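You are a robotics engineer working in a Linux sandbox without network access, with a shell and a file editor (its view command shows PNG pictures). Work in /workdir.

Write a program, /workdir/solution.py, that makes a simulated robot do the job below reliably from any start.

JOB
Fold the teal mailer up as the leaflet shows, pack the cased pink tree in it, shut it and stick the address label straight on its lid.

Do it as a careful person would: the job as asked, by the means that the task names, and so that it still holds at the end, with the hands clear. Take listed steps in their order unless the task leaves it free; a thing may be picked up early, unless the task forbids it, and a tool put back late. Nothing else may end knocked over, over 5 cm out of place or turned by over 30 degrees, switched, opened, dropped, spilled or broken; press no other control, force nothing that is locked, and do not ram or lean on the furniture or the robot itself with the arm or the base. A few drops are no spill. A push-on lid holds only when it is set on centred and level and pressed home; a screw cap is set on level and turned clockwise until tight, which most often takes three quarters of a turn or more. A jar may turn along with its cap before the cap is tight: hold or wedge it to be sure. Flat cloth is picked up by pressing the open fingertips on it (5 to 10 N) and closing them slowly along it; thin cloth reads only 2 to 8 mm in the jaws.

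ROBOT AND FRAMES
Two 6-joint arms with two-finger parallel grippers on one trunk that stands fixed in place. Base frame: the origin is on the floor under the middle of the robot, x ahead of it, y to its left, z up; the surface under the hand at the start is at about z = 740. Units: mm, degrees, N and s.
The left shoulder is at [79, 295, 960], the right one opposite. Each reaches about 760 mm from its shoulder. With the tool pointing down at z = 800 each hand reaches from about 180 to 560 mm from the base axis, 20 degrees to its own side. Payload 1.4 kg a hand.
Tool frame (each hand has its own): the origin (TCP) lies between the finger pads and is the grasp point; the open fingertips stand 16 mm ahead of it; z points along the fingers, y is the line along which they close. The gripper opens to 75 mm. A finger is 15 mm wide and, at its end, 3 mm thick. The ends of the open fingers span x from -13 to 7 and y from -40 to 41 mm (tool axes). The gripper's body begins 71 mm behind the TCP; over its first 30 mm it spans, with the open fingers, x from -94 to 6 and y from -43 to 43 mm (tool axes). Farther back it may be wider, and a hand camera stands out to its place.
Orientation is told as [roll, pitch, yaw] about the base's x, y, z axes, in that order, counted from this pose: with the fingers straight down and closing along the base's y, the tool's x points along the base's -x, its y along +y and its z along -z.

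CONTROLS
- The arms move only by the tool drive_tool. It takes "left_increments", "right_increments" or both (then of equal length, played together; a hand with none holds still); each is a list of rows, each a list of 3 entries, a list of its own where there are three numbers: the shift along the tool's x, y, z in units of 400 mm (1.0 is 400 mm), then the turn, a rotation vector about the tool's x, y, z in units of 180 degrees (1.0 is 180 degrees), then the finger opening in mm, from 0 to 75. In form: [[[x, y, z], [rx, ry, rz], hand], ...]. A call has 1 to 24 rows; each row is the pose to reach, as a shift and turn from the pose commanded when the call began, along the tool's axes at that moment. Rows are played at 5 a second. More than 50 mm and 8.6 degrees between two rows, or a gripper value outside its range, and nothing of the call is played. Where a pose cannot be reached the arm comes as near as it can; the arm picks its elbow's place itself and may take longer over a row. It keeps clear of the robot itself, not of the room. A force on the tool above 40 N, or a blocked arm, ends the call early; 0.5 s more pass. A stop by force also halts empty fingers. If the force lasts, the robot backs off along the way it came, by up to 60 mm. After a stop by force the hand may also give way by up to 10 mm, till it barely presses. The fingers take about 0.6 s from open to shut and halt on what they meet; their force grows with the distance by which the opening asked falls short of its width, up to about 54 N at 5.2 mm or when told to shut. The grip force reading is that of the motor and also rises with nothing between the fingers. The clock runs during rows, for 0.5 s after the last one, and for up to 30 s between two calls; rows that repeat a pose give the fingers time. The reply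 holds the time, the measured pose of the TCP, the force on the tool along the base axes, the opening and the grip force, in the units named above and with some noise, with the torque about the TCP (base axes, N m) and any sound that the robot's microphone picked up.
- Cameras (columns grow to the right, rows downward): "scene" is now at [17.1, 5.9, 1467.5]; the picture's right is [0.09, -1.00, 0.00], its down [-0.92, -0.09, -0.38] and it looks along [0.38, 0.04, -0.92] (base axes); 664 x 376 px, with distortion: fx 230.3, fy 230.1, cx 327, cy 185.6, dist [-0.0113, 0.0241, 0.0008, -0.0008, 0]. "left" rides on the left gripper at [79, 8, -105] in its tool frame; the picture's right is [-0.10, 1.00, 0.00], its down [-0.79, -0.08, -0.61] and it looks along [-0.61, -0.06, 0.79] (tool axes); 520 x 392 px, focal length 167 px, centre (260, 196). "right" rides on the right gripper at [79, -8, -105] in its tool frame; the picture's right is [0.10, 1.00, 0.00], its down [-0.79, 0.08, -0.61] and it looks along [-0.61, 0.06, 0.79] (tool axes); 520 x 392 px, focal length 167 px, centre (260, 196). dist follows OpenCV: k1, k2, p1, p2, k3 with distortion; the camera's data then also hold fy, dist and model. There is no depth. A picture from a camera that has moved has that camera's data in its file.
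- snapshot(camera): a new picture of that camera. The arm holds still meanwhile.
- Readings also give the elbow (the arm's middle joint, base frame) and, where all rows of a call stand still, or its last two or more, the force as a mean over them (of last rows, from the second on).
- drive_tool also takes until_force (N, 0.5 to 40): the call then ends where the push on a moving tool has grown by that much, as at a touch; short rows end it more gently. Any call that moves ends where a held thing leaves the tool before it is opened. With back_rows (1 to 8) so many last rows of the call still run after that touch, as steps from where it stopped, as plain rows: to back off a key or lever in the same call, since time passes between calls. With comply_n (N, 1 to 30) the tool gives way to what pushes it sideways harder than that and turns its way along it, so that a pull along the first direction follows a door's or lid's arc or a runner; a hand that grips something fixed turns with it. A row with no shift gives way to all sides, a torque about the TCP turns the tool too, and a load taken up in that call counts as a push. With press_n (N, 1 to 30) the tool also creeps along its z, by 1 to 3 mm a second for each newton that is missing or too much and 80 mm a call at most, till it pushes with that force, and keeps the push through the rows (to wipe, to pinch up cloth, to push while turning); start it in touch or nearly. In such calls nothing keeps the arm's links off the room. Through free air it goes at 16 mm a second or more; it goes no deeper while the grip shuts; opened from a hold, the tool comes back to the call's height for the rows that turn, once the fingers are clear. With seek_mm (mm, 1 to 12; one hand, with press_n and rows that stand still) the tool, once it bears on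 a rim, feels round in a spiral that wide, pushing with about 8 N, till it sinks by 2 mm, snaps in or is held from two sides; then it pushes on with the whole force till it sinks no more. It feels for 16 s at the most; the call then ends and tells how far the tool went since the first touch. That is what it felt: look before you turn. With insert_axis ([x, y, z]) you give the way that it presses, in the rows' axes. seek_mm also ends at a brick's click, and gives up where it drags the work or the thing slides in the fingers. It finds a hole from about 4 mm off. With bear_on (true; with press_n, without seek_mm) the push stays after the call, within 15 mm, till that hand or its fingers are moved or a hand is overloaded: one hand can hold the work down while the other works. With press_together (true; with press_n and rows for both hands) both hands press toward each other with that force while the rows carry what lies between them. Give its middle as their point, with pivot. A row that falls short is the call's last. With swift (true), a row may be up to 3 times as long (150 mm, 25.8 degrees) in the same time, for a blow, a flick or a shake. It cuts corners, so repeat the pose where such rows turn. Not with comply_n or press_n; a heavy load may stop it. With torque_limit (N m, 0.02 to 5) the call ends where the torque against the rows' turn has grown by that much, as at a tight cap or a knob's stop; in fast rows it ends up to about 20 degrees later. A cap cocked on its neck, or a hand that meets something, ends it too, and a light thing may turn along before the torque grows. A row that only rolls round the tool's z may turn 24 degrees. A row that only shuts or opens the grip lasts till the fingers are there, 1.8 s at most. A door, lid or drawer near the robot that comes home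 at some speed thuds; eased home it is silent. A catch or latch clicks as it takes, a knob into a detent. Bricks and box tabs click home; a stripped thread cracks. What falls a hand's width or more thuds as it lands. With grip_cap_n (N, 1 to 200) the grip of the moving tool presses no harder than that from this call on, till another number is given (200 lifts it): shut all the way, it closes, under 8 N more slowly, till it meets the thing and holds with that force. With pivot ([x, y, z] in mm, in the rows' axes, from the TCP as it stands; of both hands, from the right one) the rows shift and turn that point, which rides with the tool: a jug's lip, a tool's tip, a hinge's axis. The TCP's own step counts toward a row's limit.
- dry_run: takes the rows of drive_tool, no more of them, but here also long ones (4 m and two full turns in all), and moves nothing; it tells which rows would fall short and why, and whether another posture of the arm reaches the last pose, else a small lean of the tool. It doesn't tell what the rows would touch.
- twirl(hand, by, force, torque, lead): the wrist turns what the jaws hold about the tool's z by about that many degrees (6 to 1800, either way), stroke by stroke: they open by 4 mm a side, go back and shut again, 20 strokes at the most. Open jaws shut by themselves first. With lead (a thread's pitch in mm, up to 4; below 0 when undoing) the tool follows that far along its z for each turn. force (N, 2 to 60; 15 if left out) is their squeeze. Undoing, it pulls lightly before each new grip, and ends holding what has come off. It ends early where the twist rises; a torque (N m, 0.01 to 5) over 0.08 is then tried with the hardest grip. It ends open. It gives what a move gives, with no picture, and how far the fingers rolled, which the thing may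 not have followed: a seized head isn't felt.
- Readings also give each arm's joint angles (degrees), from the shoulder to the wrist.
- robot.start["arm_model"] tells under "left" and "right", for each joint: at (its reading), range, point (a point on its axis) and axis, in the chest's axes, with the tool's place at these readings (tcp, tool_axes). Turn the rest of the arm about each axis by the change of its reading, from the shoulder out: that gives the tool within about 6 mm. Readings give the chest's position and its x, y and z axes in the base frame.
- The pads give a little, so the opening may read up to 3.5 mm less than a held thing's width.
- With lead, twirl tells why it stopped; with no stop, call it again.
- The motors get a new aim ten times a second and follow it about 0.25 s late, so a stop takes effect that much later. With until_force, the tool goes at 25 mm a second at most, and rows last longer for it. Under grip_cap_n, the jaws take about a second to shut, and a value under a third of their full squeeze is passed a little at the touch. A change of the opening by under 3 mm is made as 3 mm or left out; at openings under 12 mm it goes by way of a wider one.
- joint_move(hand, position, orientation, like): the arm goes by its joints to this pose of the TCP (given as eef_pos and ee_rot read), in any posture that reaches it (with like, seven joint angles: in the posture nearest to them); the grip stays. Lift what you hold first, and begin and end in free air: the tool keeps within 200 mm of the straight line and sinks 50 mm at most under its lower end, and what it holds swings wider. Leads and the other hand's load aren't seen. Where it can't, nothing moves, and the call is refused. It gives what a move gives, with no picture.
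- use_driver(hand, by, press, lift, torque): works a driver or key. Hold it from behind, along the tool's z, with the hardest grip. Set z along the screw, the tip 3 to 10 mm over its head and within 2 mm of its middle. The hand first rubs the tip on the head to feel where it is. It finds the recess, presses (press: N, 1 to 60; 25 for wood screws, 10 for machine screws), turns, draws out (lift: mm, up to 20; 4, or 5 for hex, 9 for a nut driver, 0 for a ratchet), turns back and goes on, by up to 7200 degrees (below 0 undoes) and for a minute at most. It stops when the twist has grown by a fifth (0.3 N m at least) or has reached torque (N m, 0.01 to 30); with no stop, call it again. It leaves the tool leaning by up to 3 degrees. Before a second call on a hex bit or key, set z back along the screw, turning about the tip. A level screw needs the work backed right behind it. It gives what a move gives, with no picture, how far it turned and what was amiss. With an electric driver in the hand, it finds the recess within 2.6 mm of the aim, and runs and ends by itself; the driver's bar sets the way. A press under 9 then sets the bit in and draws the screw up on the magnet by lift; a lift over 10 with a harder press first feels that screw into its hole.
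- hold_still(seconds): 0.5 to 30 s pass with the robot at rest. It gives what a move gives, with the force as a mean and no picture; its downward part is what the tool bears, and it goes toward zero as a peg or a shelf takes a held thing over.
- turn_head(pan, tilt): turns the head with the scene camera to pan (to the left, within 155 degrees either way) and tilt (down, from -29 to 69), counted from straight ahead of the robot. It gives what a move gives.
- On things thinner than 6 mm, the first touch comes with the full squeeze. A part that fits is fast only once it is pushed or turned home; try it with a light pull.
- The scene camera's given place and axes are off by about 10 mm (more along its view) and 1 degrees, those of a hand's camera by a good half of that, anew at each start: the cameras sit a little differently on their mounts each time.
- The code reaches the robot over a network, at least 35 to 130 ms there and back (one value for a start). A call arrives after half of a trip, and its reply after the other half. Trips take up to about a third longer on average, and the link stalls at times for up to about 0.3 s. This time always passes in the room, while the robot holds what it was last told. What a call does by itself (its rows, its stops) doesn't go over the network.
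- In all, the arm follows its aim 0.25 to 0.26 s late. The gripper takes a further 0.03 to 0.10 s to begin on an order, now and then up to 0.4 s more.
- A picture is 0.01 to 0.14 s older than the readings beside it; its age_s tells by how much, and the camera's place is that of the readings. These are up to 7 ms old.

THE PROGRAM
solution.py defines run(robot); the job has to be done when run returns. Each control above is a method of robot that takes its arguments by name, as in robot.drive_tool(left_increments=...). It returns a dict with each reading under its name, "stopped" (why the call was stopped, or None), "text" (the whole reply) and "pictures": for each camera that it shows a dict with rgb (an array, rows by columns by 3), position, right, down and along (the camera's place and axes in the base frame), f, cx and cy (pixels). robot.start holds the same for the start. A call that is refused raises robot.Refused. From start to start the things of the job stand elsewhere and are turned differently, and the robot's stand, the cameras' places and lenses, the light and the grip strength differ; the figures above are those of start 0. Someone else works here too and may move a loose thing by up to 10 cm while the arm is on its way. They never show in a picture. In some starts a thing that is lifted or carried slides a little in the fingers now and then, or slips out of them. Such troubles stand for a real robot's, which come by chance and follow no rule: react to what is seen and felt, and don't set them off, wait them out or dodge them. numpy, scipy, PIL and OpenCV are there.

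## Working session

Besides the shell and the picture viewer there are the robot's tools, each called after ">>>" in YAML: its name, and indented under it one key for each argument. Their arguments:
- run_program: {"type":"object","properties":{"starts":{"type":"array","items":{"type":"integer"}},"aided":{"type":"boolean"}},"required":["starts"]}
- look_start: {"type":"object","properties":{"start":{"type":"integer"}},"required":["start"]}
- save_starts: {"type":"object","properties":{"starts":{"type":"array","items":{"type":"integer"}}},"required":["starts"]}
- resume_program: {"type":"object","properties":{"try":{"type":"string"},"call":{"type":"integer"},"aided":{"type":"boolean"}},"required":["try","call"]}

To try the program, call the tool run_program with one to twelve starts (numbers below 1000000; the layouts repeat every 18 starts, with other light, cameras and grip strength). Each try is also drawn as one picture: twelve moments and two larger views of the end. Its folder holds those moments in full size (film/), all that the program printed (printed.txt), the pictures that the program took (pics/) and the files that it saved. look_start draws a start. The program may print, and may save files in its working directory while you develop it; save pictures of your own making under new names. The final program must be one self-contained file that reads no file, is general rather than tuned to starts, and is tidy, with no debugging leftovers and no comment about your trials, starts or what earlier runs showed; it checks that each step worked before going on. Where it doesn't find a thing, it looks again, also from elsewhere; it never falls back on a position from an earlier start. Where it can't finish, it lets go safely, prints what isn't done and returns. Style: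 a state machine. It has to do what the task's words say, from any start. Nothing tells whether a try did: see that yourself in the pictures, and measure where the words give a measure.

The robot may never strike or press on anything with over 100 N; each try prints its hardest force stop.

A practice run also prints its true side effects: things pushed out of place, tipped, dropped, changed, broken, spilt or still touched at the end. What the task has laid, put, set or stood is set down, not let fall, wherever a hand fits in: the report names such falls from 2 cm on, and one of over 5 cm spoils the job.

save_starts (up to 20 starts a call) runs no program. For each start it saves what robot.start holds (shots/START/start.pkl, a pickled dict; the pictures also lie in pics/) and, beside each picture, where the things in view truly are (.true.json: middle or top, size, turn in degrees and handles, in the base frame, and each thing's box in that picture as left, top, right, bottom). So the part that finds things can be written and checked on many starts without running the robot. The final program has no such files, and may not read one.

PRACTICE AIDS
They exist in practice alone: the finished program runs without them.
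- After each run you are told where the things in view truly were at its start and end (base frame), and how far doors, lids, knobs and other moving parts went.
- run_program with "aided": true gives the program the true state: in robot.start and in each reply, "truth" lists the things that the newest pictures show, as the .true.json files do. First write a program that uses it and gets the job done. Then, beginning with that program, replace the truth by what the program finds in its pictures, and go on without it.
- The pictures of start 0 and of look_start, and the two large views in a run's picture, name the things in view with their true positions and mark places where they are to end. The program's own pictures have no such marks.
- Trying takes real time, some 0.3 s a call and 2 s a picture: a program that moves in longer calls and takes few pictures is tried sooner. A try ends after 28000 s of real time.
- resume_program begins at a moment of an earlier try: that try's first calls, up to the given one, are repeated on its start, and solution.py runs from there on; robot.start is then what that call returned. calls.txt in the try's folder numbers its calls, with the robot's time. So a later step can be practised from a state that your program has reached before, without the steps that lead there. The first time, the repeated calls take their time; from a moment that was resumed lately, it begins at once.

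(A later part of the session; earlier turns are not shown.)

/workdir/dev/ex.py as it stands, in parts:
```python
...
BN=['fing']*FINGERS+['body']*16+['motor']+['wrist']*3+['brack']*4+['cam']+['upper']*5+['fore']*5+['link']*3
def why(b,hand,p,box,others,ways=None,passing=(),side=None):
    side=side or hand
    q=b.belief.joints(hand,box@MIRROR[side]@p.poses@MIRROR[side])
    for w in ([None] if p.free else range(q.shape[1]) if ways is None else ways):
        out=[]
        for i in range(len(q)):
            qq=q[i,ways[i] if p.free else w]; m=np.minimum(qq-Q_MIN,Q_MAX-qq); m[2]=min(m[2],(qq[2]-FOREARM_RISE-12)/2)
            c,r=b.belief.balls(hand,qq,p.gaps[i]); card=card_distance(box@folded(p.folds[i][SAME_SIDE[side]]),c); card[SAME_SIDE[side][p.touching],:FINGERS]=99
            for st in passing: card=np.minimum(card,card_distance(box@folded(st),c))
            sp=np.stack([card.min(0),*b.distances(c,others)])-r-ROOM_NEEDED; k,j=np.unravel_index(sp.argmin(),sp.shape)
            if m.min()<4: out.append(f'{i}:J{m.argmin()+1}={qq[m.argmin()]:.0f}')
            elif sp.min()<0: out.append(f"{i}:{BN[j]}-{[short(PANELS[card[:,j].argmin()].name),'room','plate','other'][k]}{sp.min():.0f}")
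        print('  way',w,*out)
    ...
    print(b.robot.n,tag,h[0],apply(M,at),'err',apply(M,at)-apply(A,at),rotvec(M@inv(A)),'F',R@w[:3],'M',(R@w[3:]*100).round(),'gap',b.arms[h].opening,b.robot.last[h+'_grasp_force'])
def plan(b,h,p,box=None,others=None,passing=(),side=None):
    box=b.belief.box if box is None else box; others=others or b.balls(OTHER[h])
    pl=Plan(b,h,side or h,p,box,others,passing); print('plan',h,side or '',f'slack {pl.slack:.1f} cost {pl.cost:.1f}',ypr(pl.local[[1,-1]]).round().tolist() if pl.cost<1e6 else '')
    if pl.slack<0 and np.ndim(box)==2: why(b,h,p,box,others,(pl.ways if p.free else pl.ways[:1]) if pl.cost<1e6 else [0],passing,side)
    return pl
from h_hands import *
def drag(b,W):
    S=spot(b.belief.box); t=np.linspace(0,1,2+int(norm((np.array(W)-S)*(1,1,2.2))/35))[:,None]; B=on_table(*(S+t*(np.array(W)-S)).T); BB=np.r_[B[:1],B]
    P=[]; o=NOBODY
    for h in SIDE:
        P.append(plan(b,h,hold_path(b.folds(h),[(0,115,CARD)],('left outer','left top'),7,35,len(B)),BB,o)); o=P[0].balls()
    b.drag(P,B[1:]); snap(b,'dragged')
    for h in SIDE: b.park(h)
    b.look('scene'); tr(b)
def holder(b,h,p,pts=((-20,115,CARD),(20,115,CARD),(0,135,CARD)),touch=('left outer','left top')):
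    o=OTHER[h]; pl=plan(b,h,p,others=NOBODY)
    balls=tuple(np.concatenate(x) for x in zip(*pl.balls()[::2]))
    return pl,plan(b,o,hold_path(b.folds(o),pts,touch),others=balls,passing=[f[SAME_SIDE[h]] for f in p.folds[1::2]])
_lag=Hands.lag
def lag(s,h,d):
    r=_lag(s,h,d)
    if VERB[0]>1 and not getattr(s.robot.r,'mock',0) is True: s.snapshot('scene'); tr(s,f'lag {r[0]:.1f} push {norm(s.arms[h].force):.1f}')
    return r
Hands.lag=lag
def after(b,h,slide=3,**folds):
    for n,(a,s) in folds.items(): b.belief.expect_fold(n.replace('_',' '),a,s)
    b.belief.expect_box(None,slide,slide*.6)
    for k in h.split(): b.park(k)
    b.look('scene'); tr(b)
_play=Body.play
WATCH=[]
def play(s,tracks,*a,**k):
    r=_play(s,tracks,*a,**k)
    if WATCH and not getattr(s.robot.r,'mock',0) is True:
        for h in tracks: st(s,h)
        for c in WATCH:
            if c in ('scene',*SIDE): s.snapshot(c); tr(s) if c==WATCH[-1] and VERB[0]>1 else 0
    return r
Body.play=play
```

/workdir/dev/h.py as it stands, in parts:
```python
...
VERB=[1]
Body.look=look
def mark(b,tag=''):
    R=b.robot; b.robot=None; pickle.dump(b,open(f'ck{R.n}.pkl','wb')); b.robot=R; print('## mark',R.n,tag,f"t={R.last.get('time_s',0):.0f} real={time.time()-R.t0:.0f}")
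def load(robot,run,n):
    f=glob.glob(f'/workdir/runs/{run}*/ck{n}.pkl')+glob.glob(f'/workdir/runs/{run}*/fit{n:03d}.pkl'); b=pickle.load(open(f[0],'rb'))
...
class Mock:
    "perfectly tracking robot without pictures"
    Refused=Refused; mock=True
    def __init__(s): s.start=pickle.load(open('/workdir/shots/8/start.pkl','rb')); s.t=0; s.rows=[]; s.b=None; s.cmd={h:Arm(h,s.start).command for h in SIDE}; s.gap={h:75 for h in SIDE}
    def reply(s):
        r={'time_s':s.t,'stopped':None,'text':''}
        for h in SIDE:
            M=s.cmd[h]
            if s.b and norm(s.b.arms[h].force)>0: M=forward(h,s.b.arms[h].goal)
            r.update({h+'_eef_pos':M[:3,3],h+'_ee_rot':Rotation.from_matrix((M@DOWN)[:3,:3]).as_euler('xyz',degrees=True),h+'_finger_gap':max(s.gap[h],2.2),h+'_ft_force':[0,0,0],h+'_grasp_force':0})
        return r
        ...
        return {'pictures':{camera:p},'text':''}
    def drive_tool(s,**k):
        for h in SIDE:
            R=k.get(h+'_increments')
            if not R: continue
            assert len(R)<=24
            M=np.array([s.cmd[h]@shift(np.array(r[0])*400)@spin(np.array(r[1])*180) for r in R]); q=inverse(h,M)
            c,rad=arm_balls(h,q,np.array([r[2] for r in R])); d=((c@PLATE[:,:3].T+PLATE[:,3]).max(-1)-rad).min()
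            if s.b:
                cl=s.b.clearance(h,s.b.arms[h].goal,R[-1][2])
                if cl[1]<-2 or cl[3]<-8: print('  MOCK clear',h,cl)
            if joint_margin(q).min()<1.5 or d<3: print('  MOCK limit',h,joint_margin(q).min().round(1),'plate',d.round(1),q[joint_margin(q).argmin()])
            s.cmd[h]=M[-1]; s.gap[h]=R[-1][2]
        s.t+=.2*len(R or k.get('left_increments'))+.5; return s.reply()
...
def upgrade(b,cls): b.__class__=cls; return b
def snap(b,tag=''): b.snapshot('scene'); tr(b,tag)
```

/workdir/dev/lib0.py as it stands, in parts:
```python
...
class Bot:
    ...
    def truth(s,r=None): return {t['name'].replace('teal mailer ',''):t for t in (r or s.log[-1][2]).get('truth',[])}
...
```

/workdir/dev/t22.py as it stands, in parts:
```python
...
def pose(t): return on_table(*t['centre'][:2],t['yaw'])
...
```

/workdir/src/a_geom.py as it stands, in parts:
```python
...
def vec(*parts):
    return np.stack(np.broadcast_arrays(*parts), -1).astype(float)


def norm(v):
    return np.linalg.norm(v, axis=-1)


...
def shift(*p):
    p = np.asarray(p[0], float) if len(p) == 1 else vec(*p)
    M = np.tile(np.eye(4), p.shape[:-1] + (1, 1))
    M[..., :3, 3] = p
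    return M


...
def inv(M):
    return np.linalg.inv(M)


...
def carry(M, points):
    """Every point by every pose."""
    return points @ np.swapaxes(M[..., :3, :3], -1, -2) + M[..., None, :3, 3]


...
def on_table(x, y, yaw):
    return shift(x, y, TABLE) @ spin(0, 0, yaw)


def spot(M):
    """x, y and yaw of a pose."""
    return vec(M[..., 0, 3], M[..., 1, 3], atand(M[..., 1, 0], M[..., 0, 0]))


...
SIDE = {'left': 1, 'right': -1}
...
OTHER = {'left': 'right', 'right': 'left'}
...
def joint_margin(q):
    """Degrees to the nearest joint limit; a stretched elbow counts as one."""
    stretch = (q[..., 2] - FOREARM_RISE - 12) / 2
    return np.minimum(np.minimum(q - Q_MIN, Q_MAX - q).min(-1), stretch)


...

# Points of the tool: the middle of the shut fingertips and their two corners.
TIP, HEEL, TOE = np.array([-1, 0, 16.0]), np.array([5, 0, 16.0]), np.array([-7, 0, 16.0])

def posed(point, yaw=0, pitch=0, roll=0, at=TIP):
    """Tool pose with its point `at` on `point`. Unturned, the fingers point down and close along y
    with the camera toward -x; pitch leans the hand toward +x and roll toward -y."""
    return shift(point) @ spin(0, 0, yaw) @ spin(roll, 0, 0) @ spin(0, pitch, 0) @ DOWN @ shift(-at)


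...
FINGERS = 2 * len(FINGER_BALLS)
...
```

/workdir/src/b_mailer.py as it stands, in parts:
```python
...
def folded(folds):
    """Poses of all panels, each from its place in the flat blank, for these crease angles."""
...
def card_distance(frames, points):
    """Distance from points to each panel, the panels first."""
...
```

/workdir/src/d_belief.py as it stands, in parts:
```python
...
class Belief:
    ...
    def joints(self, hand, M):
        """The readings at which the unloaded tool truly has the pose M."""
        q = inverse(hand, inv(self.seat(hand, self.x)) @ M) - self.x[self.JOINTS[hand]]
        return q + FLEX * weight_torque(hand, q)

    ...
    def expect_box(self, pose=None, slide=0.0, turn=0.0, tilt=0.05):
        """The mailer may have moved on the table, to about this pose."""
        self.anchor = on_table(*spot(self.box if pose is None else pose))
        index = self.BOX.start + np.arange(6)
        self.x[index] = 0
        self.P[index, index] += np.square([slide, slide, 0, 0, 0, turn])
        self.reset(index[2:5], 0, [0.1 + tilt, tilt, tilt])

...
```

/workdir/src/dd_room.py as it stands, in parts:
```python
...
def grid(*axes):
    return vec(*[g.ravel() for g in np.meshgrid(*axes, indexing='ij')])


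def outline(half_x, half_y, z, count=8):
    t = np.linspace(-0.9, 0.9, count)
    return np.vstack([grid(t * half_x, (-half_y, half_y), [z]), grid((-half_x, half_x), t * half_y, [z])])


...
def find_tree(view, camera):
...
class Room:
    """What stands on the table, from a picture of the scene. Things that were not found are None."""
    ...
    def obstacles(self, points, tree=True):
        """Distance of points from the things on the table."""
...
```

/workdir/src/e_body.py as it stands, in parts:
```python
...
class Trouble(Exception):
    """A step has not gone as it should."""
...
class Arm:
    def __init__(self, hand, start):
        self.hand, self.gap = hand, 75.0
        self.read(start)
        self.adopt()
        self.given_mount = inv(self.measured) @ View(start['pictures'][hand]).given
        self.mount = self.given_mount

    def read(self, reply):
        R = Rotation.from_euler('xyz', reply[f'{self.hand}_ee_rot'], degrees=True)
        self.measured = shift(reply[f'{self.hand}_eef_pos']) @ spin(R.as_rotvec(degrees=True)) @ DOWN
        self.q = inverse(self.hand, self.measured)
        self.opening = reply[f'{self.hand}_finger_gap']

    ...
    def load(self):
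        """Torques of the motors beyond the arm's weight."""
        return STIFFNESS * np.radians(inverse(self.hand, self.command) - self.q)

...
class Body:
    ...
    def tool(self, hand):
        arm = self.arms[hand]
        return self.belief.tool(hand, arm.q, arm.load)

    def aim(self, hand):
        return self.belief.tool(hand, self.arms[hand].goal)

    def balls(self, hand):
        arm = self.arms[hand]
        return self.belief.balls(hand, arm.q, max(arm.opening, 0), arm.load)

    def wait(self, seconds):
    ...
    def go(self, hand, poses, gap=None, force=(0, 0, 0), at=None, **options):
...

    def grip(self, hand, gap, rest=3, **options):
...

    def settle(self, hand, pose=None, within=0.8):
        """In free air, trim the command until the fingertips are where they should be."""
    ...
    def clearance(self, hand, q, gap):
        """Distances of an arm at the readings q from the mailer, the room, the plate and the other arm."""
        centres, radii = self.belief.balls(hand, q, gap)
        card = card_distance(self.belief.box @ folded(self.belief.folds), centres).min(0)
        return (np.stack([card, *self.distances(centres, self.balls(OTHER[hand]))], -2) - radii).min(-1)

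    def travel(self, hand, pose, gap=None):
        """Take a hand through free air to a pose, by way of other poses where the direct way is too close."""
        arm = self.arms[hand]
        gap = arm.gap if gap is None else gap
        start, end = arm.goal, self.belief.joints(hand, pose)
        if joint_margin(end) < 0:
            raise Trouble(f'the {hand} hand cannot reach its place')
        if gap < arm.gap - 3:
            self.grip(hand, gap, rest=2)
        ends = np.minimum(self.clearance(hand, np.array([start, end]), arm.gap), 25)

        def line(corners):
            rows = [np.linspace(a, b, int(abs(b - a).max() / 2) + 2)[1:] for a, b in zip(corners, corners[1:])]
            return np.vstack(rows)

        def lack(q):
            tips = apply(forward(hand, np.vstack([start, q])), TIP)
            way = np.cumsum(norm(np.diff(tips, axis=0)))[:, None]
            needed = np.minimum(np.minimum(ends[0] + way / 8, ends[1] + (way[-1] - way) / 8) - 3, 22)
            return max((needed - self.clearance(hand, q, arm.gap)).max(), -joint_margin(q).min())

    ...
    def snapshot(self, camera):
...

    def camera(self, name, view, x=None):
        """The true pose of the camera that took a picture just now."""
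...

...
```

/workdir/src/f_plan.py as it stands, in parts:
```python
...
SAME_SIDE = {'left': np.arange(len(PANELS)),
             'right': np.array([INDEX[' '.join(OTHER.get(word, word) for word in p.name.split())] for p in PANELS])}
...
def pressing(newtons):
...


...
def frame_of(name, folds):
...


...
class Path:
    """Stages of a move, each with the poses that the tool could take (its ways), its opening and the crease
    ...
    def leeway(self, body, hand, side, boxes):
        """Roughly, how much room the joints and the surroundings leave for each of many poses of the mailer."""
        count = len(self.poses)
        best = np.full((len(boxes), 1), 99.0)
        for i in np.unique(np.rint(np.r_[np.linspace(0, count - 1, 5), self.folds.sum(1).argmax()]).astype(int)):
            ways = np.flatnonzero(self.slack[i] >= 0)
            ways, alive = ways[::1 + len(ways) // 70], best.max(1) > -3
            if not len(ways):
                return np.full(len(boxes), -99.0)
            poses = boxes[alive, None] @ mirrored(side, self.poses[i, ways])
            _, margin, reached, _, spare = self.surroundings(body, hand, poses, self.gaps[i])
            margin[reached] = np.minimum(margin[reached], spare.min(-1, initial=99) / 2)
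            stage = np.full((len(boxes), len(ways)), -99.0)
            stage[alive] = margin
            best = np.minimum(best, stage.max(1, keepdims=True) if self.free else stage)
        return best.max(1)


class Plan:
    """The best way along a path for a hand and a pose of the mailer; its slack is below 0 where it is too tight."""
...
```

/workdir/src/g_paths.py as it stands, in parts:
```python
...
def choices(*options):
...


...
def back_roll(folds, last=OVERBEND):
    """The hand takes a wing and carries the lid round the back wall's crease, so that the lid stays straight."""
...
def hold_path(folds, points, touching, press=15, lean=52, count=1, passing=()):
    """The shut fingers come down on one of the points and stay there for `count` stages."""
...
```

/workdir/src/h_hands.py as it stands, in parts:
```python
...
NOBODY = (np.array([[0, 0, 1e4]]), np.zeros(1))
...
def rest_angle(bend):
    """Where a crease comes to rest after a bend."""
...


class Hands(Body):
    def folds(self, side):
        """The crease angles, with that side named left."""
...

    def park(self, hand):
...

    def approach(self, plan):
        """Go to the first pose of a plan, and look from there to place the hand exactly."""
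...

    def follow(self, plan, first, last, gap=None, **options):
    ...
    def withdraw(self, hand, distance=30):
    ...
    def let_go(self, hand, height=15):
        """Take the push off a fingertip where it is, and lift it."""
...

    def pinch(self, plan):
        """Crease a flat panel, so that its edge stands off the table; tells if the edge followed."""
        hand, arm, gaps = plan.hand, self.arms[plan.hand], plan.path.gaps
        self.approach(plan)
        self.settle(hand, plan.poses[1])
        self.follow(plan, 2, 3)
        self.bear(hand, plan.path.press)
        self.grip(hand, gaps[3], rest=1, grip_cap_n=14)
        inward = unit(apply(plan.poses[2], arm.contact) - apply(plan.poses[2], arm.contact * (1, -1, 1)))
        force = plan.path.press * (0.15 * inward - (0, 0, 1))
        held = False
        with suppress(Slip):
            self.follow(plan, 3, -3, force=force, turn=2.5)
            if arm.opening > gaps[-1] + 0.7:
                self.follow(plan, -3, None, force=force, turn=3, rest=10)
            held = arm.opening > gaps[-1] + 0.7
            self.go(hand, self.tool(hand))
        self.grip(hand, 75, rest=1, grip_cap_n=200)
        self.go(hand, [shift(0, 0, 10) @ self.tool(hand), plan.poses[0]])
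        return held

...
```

View /workdir/w/a.png

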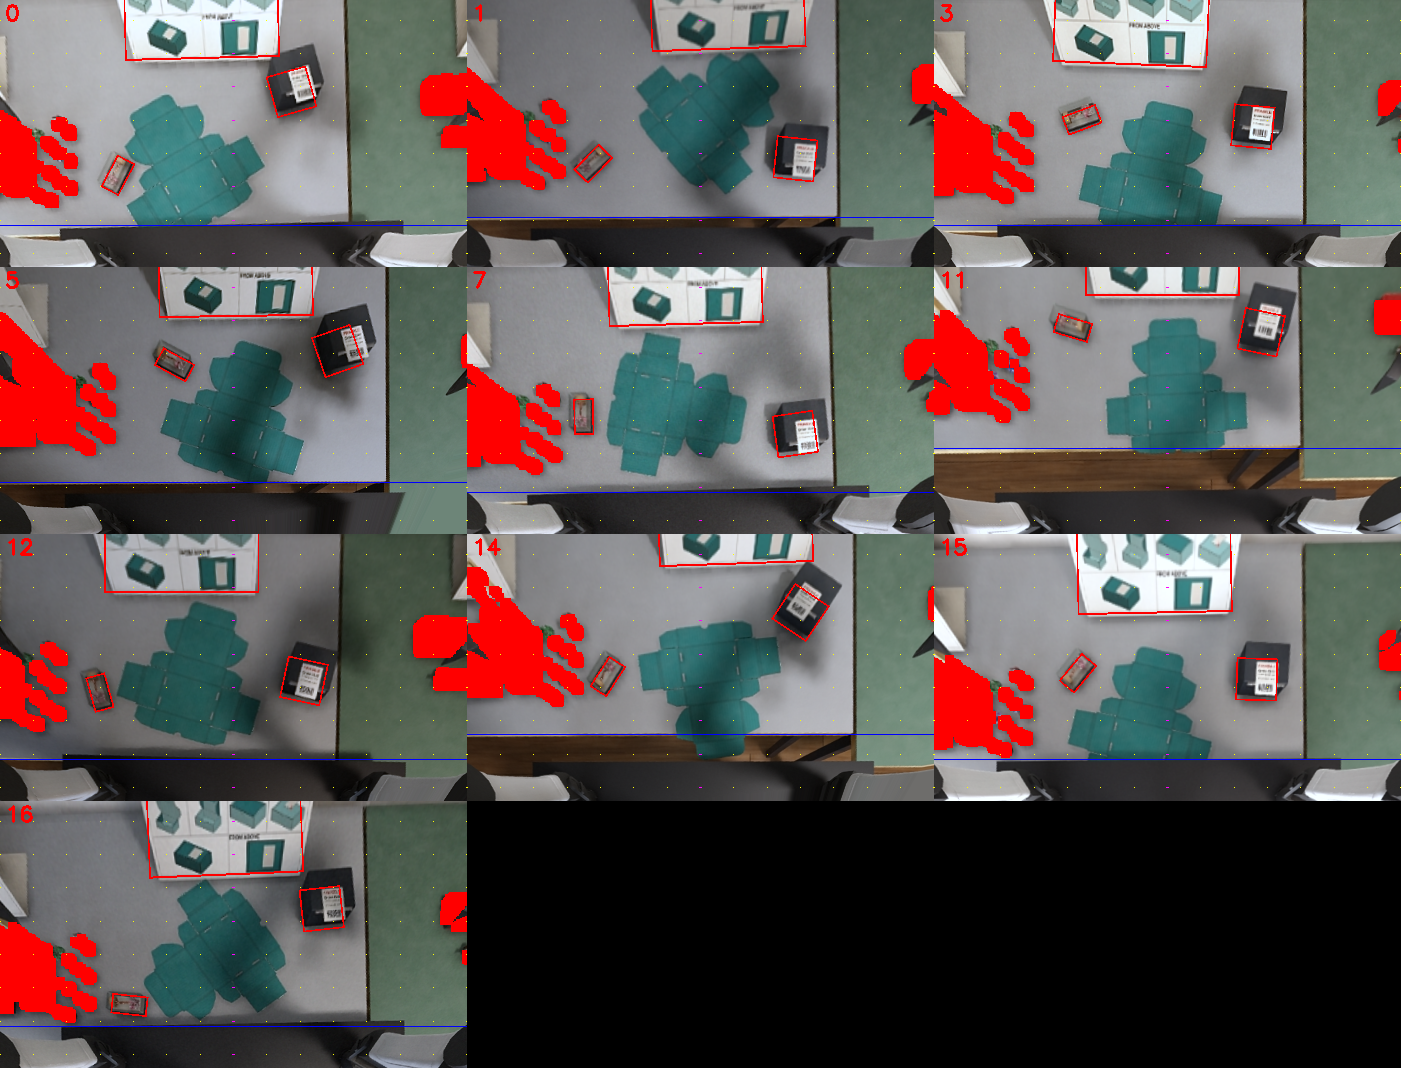

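```bash
cd /workdir/src; python3 - <<'E'
import re
s=open('e_body.py').read()
s=s.replace("""        self.hand, self.gap = hand, 75.0
""","""        self.hand, self.gap, self.held = hand, 75.0, np.zeros((0, 4))
""")
s=s.replace("""    def balls(self, hand):
        arm = self.arms[hand]
        return self.belief.balls(hand, arm.q, max(arm.opening, 0), arm.load)
""","""    def balls_at(self, hand, q, gap, load=0):
        \"\"\"Balls that cover an arm and what it holds.\"\"\"
        (centres, radii), held = self.belief.balls(hand, q, gap, load), self.arms[hand].held
        return np.concatenate([centres, carry(self.belief.tool(hand, q, load), held[:, :3])], -2), np.r_[radii, held[:, 3]]

    def balls(self, hand):
        arm = self.arms[hand]
        return self.balls_at(hand, arm.q, max(arm.opening, 0), arm.load)
""")
s=s.replace("""        centres, radii = self.belief.balls(hand, q, gap)
        card = card_distance(self.belief.box""","""        centres, radii = self.balls_at(hand, q, gap)
        card = card_distance(self.belief.box""")
s=s.replace("""        gap = arm.gap if gap is None else gap
        start, end = arm.goal""","""        gap = arm.gap if gap is None else gap
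        width = arm.opening if len(arm.held) else min(gap, arm.gap)
        start, end = arm.goal""")
s=s.replace("np.array([start, end]), arm.gap), 25)","np.array([start, end]), width), 25)").replace("self.clearance(hand, q, arm.gap)).max()","self.clearance(hand, q, width)).max()")
open('e_body.py','w').write(s)
s=open('f_plan.py').read()
s=s.replace("np.linspace(0, count - 1, 5), self.folds","np.linspace(0, count - 1, 5), 1, self.folds")
open('f_plan.py','w').write(s)
s=open('g_paths.py').read()
s+='''

def handle_path(folds, count=1):
    """The hand takes the upright front wall from above and keeps it for `count` stages."""
    along, flip, pitch = choices((-50, 30, 55, -30), (1, -1), (-40, -25, -10, 5, 20))
    hold = frame_of('front', folds) @ posed(vec(-93, along, CARD / 2), -90 * flip, pitch, 90 * flip)
    return Path([(hold @ shift(0, 0, -40), 26, folds), (hold, 26, folds)] + (count - 1) * [(hold, 3, folds)],
                ('front', 'left front ear', 'right front ear'), bias=abs(pitch + 10) / 40)


def case_path(folds, origin, target, touching=()):
    """The hand comes down on the tree's case, and sets it down elsewhere. Its pitch stays as it is;
    a roll that it needs for reach goes, since the case settles between the pads."""
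    flip, pitch, roll, turn = choices((0, 180), np.arange(-40, 41, 10), (0, -12, 12, -24, 24), (0, 180))
    take = origin @ posed((0, 0, 25), flip, pitch, roll, at=PAD)
    put = target @ posed((0, 0, 25), flip + turn, pitch, at=PAD)
    return Path([(take @ shift(0, 0, -70), 75, folds), (take, 75, folds), (put, 66, folds),
                 (shift(0, 0, 75) @ put, 66, folds)], touching, bias=abs(pitch) / 20 + abs(roll) / 3)
'''
open('g_paths.py','w').write(s)
s=open('a_geom.py').read()
s=s.replace("""# Points of the tool: the middle of the shut fingertips and their two corners.
TIP, HEEL, TOE = np.array([-1, 0, 16.0]), np.array([5, 0, 16.0]), np.array([-7, 0, 16.0])""","""# Points of the tool: the middle of the shut fingertips, their corner on the camera's side, and the pads' middle.
TIP, HEEL, PAD = np.array([-1, 0, 16.0]), np.array([5, 0, 16.0]), np.array([-5, 0, 0.0])""")
open('a_geom.py','w').write(s)
s=open('h_hands.py').read()
s=s.replace("""    def pinch(self, plan):""",'''    def take_card(self, plan):
        """Shut the fingers on the card at a plan's second pose."""
        self.approach(plan)
        self.follow(plan, 1, 2, pace=10, rest=1)
        self.grip(plan.hand, 12, rest=0, grip_cap_n=45)
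        self.grip(plan.hand, 0, rest=4)
        if not 1 < self.arms[plan.hand].opening < 9:
            raise Trouble('the fingers have missed the card')

    def release(self, hand, gap=26, distance=40):
        self.go(hand, self.tool(hand))
        self.grip(hand, gap, rest=2, grip_cap_n=200)
        self.withdraw(hand, distance)

    def steer(self, plan, boxes):
        """Slide the mailer through these poses by its front wall."""
        self.take_card(plan)
        hold = inv(self.belief.box) @ self.aim(plan.hand)
        self.go(plan.hand, boxes @ hold, pace=15, turn=4, rest=1)
        self.settle(plan.hand)
        self.belief.expect_box(boxes[-1], 4, 3)
        self.release(plan.hand)

    def pinch(self, plan):''')
open('h_hands.py','w').write(s)
open('i_case.py','w').write('''from h_hands import *

# ---------------------------------------------------------------------------
# Moving the tree's case
# ---------------------------------------------------------------------------

CASE_BALLS = np.c_[grid((-35, -12, 12, 35), (-10, 10), (18, 24)), np.full(16, 18)]
WORK_CENTRE = np.array([380, 50])


class CaseHandler(Hands):
    def see_tree(self, name):
        view = self.snapshot(name)
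        return find_tree(view, self.camera(name, view))

    def case_plan(self, target):
        """The best way to bring the case to a pose, or None."""
        tree, box = self.room.tree, self.belief.box
        path, self.room.tree = case_path(self.belief.folds, inv(box) @ tree, inv(box) @ target), None
        plans = [Plan(self, hand, 'left', path, box, self.balls(OTHER[hand])) for hand in SIDE]
        self.room.tree = tree
        return min((plan for plan in plans if plan.slack > -2), key=lambda plan: plan.cost, default=None)

    def lay_bys(self):
        """Free places for the case, those farthest from the work first."""
        places = on_table(*grid(np.arange(self.room.edge + 45, 680, 15), np.arange(100, 520, 15), np.arange(0, 180, 15)).T)
        rim = carry(places, np.vstack([outline(54, 30, 20, 5), outline(22, 48, 20, 3)]))
        card = card_distance(self.belief.box @ folded(self.belief.folds), rim).min(0)
        free = np.minimum(self.room.obstacles(rim, tree=False), card - 10).min(1)
        away = norm(rim[..., :2] - WORK_CENTRE).min(1)
        order = np.argsort(-np.minimum(away, 380) - np.minimum(free, 40))
        order = order[(free[order] > 12) & (rim[order, :, 0].min(1) > self.room.edge + 12)]
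        holds = places[order, None] @ posed((0, 0, 25), *choices((0, 180), (-30, 0, 30)), at=PAD)
        order = order[joint_margin(self.belief.joints('left', holds)).max(1) > 8]
        return places[order]

    def move_case(self, target):
        """Pick the case up where it is seen to lie, and set it down at a pose."""
        for _ in range(5):
            plan = self.case_plan(target)
            if plan is None:
                raise Trouble('no hand can move the case')
            hand, arm, believed = plan.hand, self.arms[plan.hand], self.room.tree
            self.travel(hand, plan.poses[0], 75)
            self.settle(hand)
            seen = self.see_tree(hand)
            if seen is None:
                raise Trouble('the case is not where it was')
            self.room.tree = seen
            if norm(spot(inv(believed) @ seen)) < 8:
                break
        poses = plan.poses
        grasp = self.room.tree @ inv(believed) @ poses[1]
        self.go(hand, [grasp @ shift(0, 0, -45), grasp], pace=12, rest=1)
        self.grip(hand, 0, rest=6, grip_cap_n=18)
        if not 45 < arm.opening < 60:
            raise Trouble('the fingers have missed the case')
        self.room.tree, inside = None, inv(poses[2]) @ target
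        arm.held = np.c_[carry(inside, CASE_BALLS[:, :3]), CASE_BALLS[:, 3]]
        self.go(hand, shift(0, 0, 20) @ grasp, pace=10)
        self.travel(hand, shift(0, 0, 20) @ poses[2])
        self.settle(hand, shift(0, 0, 8) @ poses[2])
        self.go(hand, poses[2], force=pressing(2), pace=5, rest=1)
        self.go(hand, self.tool(hand))
        self.grip(hand, 66, rest=3, grip_cap_n=200)
        arm.held, self.room.tree = arm.held[:0], target
        self.go(hand, poses[3])
''')
E
cd ../dev; python3 - <<'E'
s=open('ex.py').read()
s=s.replace("def why(b,hand,p,box,others,ways=None,passing=(),side=None):\n    side=side or hand","def why(b,hand,p,box,others,ways=None,side=None):\n    side=side or hand; passing=[f[SAME_SIDE[side]] for f in p.passing]")
s=s.replace("card[SAME_SIDE[side][p.touching],:FINGERS]=99","card[SAME_SIDE[side][[INDEX[n] for n in p.touching]],:FINGERS]=99")
s=s.replace("others=None,passing=(),side=None):\n    box=","others=None,side=None):\n    box=").replace("p,box,others,passing); print","p,box,others); print").replace("else [0],passing,side)","else [0],side)")
s=s.replace("hold_path(b.folds(o),pts,touch),others=balls,passing=[f[SAME_SIDE[h]] for f in p.folds[1::2]])","hold_path(b.folds(o),pts,touch,passing=[f[SAME_SIDE['right']] for f in p.folds[1::2]]),others=balls)")
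s=s.replace("from h_hands import *","from i_case import *")
s+='''
_pi=Path.__init__
def pi(s,stages,touching=(),*a,**k): _pi(s,stages,touching,*a,**k); s.touching=touching
Path.__init__=pi
Arm.held=np.zeros((0,4))
def old(robot,run,n,cls=None):
    b=upgrade(load(robot,run,n),cls or CaseHandler)
    if getattr(b,'room',None) is None:
        _,name,v,_,_=pickle.load(open(sorted(glob.glob(f'/workdir/runs/{run}*/fit*_scene.jpg'))[-1].replace('_scene.jpg','.pkl'),'rb')); b.room=Room(v,b.camera(name,v))
    if mock(b): b.see_tree=lambda n:b.room.tree
    return b
def mock(b): return getattr(b.robot.r,'mock',0) is True
def steer(b,W,hands=SIDE):
    S=spot(b.belief.box); t=np.linspace(0,1,2+int(norm((np.array(W)-S)*(1,1,2.2))/35))[:,None]; B=on_table(*(S+t*(np.array(W)-S)).T)
    pl=min((plan(b,h,handle_path(b.folds(h),len(B)),np.r_[B[:1],B]) for h in hands),key=lambda p:p.cost)
    b.steer(pl,B[1:]); after(b,pl.hand,1)
'''
open('ex.py','w').write(s)
s=open('h.py').read()
s=s.replace("def mark(b,tag=''):\n","def mark(b,tag=''):\n    if getattr(b.robot.r,'mock',0) is True: return\n")
s=s.replace("max(s.gap[h],2.2)","max(s.gap[h],50 if s.case else 2.2)").replace("Refused=Refused; mock=True","Refused=Refused; mock=True; case=False").replace("    def drive_tool(s,**k):\n","    def drive_tool(s,**k):\n        if 'grip_cap_n' in k: s.case=k['grip_cap_n']==18\n")
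open('h.py','w').write(s)
E
cat > x7.py <<'E'
from ex import *
def run(robot):
    b=old(robot,'047',212); VERB[0]=0; B=b.belief; h='left'
    print(spot(b.room.tree),spot(b.room.feeder),spot(b.room.leaflet),b.room.edge)
    for P in b.lay_bys()[::5]:
        print('try',spot(P))
        if b.case_plan(P): break
    b.move_case(P); b.park('left'); snap(b); print(b.robot.truth.get('cased pink tree')); mark(b,'parked')
    VERB[0]=2
    for last in (138,125,110,95,80):
        p=back_roll(b.folds(h),last)
        if Plan(b,h,h,p,B.box,NOBODY).slack>=0: break
    print('last',last)
    pl,ho=holder(b,h,p)
    b.hold(ho); b.roll(pl,lever=58); b.let_go(ho.hand)
    after(b,'left right',4,back=(rest_angle(last),8),lid=(3,5),left_wing=(5,8)); mark(b,'back')
E
time ./m.sh x7 cat 40
```

```text
[578.6 184.2 142.5] [ 561.  -287.    17.9] [727.    2.4   2.6] 268.0
try [658. 370.   0.]
try [658. 370.  15.]
try [643. 340.   0.]
  MOCK clear left [ 56.1 -24.9  90.5 488.5]
230  | front ?/77 back ?/12 Linner ?/22 Rinner ?/16 |  est [405.1 -78.2  23.4]
None
last 125
plan left  slack 5.7 cost 1.6 [[-44.0, -25.0, -73.0], [-87.0, -69.0, -13.0]]
plan right  slack 3.0 cost 1.6 [[-15.0, -30.0, 40.0], [-15.0, -30.0, 40.0]]
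269  | front ?/77 back ?/74 lid ?/3 Linner ?/22 Lwing ?/5 Rinner ?/16 |  est [405.1 -78.2  23.4]
mock ok
real	0m11.378s
user	0m10.095s
sys	0m0.403s
```

>>> resume_program:
  try: "047_start8"
  call: 212
  aided: true

```text
start 8: the program ran to its end; ended at 467 s after 65 calls; force stops 0; side effects: none; picture: runs/050_start8/film.png
truly, at the start (base frame, mm): teal mailer middle [401.0, 14.0, 741.0], turned -96.0 degrees; cased pink tree middle [578.0, 191.0, 760.0], turned 142.0 degrees; teal mailer inside top [405.0, 14.0, 743.0], turned -96.0 degrees; address label middle [566.0, -280.0, 815.0], turned -73.0 degrees; orange carnelian tree middle [371.0, 485.0, 772.0], turned -90.0 degrees; yellow citrine tree middle [406.0, 425.0, 772.0], turned -90.0 degrees; purple amethyst tree middle [451.0, 485.0, 772.0], turned -90.0 degrees; blue sodalite tree middle [486.0, 425.0, 772.0], turned -90.0 degrees; stepped side middle [483.0, 551.0, 850.0], turned -90.0 degrees; stepped side middle [483.0, 599.0, 850.0], turned -90.0 degrees; slotted block middle [484.0, 575.0, 750.0], turned -90.0 degrees; green aventurine tree middle [536.0, 485.0, 772.0], turned -90.0 degrees; new roller middle [531.0, -750.0, 766.0], turned -90.0 degrees; roller cradle middle [531.0, -745.0, 752.0], turned -90.0 degrees; red garnet tree middle [571.0, 425.0, 772.0], turned -90.0 degrees; teal mailer left inner wall middle [421.0, 195.0, 741.0], turned to 0.0 degrees (shut 90.0, open 0.0)
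truly, at the end (base frame, mm): teal mailer middle [404.0, -72.0, 742.0], turned -65.0 degrees; cased pink tree middle [641.0, 347.0, 760.0], turned 179.0 degrees; teal mailer inside top [408.0, -71.0, 743.0], turned -65.0 degrees; address label middle [566.0, -280.0, 815.0], turned -73.0 degrees; orange carnelian tree middle [371.0, 485.0, 772.0], turned -90.0 degrees; yellow citrine tree middle [406.0, 425.0, 772.0], turned -90.0 degrees; purple amethyst tree middle [451.0, 485.0, 772.0], turned -90.0 degrees; blue sodalite tree middle [486.0, 425.0, 772.0], turned -90.0 degrees; stepped side middle [483.0, 551.0, 850.0], turned -90.0 degrees; stepped side middle [483.0, 599.0, 850.0], turned -90.0 degrees; green aventurine tree middle [536.0, 485.0, 772.0], turned -90.0 degrees; teal mailer right front ear middle [392.0, -200.0, 769.0], turned to -1.4 degrees (shut 90.0, open 0.0); slotted block middle [484.0, 575.0, 750.0], turned -90.0 degrees; red garnet tree middle [571.0, 425.0, 772.0], turned -90.0 degrees; teal mailer right inner wall middle [479.0, -236.0, 750.0], turned to 18.2 degrees (shut 90.0, open 0.0); teal mailer right wall top middle [467.0, -208.0, 742.0], turned to 0.1 degrees (shut 90.0, open 0.0)
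truly, parts that move: teal mailer left inner wall turns from 90 (shut) to 0 (open) degrees: 0 at the start, 0 to 47.4 on the way, 21.5 at the end; teal mailer left wall top turns from 90 (shut) to 0 (open) degrees: 0 at the start, -0.4 to 1.6 on the way, 1.6 at the end; teal mailer left outer wall turns from 90 (shut) to 0 (open) degrees: -0 at the start, -2.3 to 0.2 on the way, -0.2 at the end; teal mailer left front ear turns from 90 (shut) to 0 (open) degrees: -0 at the start, -1.4 to -0 on the way, -1.4 at the end; teal mailer left back ear turns from 90 (shut) to 0 (open) degrees: 0 at the start, 0 to 24.5 on the way, 6.3 at the end; teal mailer right inner wall turns from 90 (shut) to 0 (open) degrees: 0 at the start, 0 to 46.6 on the way, 18.2 at the end; teal mailer right wall top turns from 90 (shut) to 0 (open) degrees: 0 at the start, -1.4 to 1.5 on the way, 0.1 at the end; teal mailer right outer wall turns from 90 (shut) to 0 (open) degrees: -0 at the start, -0.3 to 2.1 on the way, 0 at the end
81.0]}
## mark 230 parked t=395 real=36
last 125
plan left  slack 5.7 cost 1.6 [[-44.0, -25.0, -73.0], [-87.0, -69.0, -13.0]]
plan right  slack 3.0 cost 1.6 [[-15.0, -30.0, 40.0], [-15.0, -30.0, 40.0]]
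   fit 232 right 0.68 113
232  | front 80/77 back 12/12 Linner ?/22 Rinner 18/15 | box [407.0, -72.0, 742.0] 23 tilt 0 est [405.1 -78.2  23.4]
   fit 239 left 0.63 85
239  | front 80/77 back 12/12 Lbear 8/0 Linner ?/22 Rinner 18/15 | box [407.0, -72.0, 742.0] 23 tilt 0 est [405.  -78.2  23.3]
249 lag -3.4 push 0.9 | front 80/77 back 21/12 Lbear 8/0 Linner ?/22 Lwing 10/0 Rinner 18/15 | box [407.0, -72.0, 744.0] 24 tilt 1 est [405.  -78.2  23.3]
251 lag -2.1 push 0.9 | front 80/77 back 28/12 lid 4/-0 Lbear 8/0 Linner ?/22 Lwing 9/0 Rinner 18/15 | box [405.0, -72.0, 744.0] 24 tilt 2 est [405.  -78.2  23.3]
253 lag 0.9 push 0.9 | front 80/77 back 35/12 lid 7/-0 Lbear 8/0 Linner ?/22 Lwing 8/0 Rinner 18/15 | box [405.0, -72.0, 744.0] 24 tilt 2 est [405.  -78.2  23.3]
255 lag 0.8 push 1.3 | front 80/77 back 43/12 lid 9/-0 Lbear 8/0 Linner ?/22 Lwing 6/0 Rinner 18/15 | box [403.0, -72.0, 745.0] 25 tilt 2 est [405.  -78.2  23.3]
257 lag 1.3 push 1.6 | front 80/77 back 53/12 lid 9/-0 Lbear 8/0 Linner ?/22 Lwing 4/0 Rinner 18/15 | box [402.0, -72.0, 744.0] 25 tilt 2 est [405.  -78.2  23.3]
259 lag -0.4 push 1.9 | front 80/77 back 64/12 lid 9/-0 Lbear 8/0 Linner ?/22 Rinner 18/15 | box [402.0, -72.0, 744.0] 26 tilt 1 est [405.  -78.2  23.3]
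261 lag -0.6 push 2.1 | front 80/77 back ?/12 lid 8/-0 Lbear 8/0 Linner ?/22 Rinner 18/15 | box [401.0, -72.0, 743.0] 26 tilt 1 est [405.  -78.2  23.3]
263 lag -0.9 push 2.2 | front 80/77 back ?/12 lid 8/-0 Lbear 8/0 Linner ?/22 Rinner 18/15 | box [401.0, -72.0, 742.0] 26 tilt 1 est [405.  -78.2  23.3]
265 lag -2.7 push 2.4 | front 80/77 back ?/12 lid 6/-0 Lbear 8/0 Linner ?/22 Rinner 18/15 | box [401.0, -72.0, 742.0] 26 tilt 0 est [405.  -78.2  23.3]
267 lag -1.3 push 2.4 | front ?/77 back ?/12 lid 7/-0 Lbear 7/0 Linner ?/22 Rinner 18/15 | box [402.0, -72.0, 742.0] 26 tilt 0 est [405.  -78.2  23.3]
269 lag -0.1 push 2.4 | front ?/77 back ?/12 lid 7/-0 Lbear 7/0 Linner 22/22 Rinner 18/15 | box [402.0, -72.0, 742.0] 26 tilt 1 est [405.  -78.2  23.3]
   fit 277 scene 0.94 351
277  | front ?/77 back ?/69 Linner ?/22 Rinner 18/15 | box [404.0, -72.0, 742.0] 25 tilt 0 est [402.3 -79.   24.7]
277  | front ?/77 back ?/69 Linner ?/22 Rinner 18/15 | box [404.0, -72.0, 742.0] 25 tilt 0 est [402.3 -79.   24.7]
## mark 277 back t=467 real=168
```

```bash
cd /workdir; ls runs/050_start8 runs/050_start8/film; cat dev/crop.py dev/mont.py dev/t15.py
```

```text
runs/050_start8:
calls.txt
ck230.pkl
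ck277.pkl
film
film.png
fit232.pkl
fit232_right.jpg
fit239.pkl
fit239_left.jpg
fit277.pkl
fit277_scene.jpg
pics
printed.txt
solution.py

runs/050_start8/film:
00_0s.png
01_39s.png
02_77s.png
03_105s.png
04_153s.png
05_216s.png
06_300s.png
07_395s.png
08_432s.png
09_436s.png
10_441s.png
11_467s.png
import cv2,glob,sys
sys.path.insert(0,'/workdir/dev'); from mont import mont
# crop.py pattern first last x0 y0 x1 y1 scale cols
import os; R=sorted(glob.glob("/workdir/runs/"+os.environ.get("R","")+"*"))[-1]; a=sys.argv; fs=sorted(glob.glob(f'{R}/pics/*{a[1]}.png'))[int(a[2]):int(a[3]) or None]; x0,y0,x1,y1=map(int,a[4:8]); ims=[]
for f in fs:
    im=cv2.imread(f)[y0:y1,x0:x1].copy(); im=cv2.resize(im,None,fx=float(a[8]),fy=float(a[8]),interpolation=cv2.INTER_CUBIC); cv2.putText(im,f.split('/')[-1][:-4],(3,14),0,.5,(0,255,255),1); ims.append(im)
mont('/workdir/w/a.png',int(a[9]),1,ims)
import sys,cv2,numpy as np,glob,os
# usage: mont.py out cols scale files...
def mont(out,cols,sc,files):
    ims=[]
    for f in files:
        im=cv2.imread(f) if isinstance(f,str) else f
        im=cv2.resize(im,None,fx=sc,fy=sc,interpolation=cv2.INTER_CUBIC if sc>1 else cv2.INTER_AREA)
        if isinstance(f,str): cv2.putText(im,os.path.basename(f)[:-4],(3,14),0,0.5,(0,255,255),1)
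        ims.append(im)
    H=max(i.shape[0] for i in ims);W=max(i.shape[1] for i in ims)
    rows=(len(ims)+cols-1)//cols
    o=np.zeros((rows*H,cols*W,3),np.uint8)
    for k,i in enumerate(ims): o[k//cols*H:k//cols*H+i.shape[0],k%cols*W:k%cols*W+i.shape[1]]=i
    cv2.imwrite(out,o)
if __name__=='__main__': mont(sys.argv[1],int(sys.argv[2]),float(sys.argv[3]),sys.argv[4:])
from ex import *
import sys
b=upgrade(load(Mock(),'035',133),Hands)
YAWS=(0,15,30,45,60,75,90)
def fmap(name,p,sides=SIDE,yaws=YAWS,xs=(340,380,420,460),ys=(-70,0,70)):
    t=time.time(); print(name,yaws)
    for x in xs:
        row=[]
        for y in ys:
            for yaw in yaws:
                s=''
                for side in sides:
                    r=[Plan(b,h,side,p,on_table(x,y,yaw),NOBODY).slack>=0 for h in SIDE]
                    s+='.lrB'[r[0]+2*r[1]]
                row.append(s)
            row.append('|')
        print(x,*row)
    print(round(time.time()-t),'s')
F0=np.zeros(len(PANELS)); F1=creased(F0,left_inner=20,right_inner=20); F2=creased(F1,front=82); F3=creased(F2,back=82)
F4=creased(F3,left_front_ear=82,right_front_ear=82,left_back_ear=82,right_back_ear=82)
if __name__=='__main__':
    fmap('side pinch',side_pinch(F0))
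    fmap('front pinch',front_pinch(F1)); fmap('front roll',front_roll(creased(F1,front=20)))
    fmap('back pinch',back_pinch(F2)); fmap('back roll',back_roll(creased(F2,back=12)))
    fmap('side roll',side_roll(F4))
```

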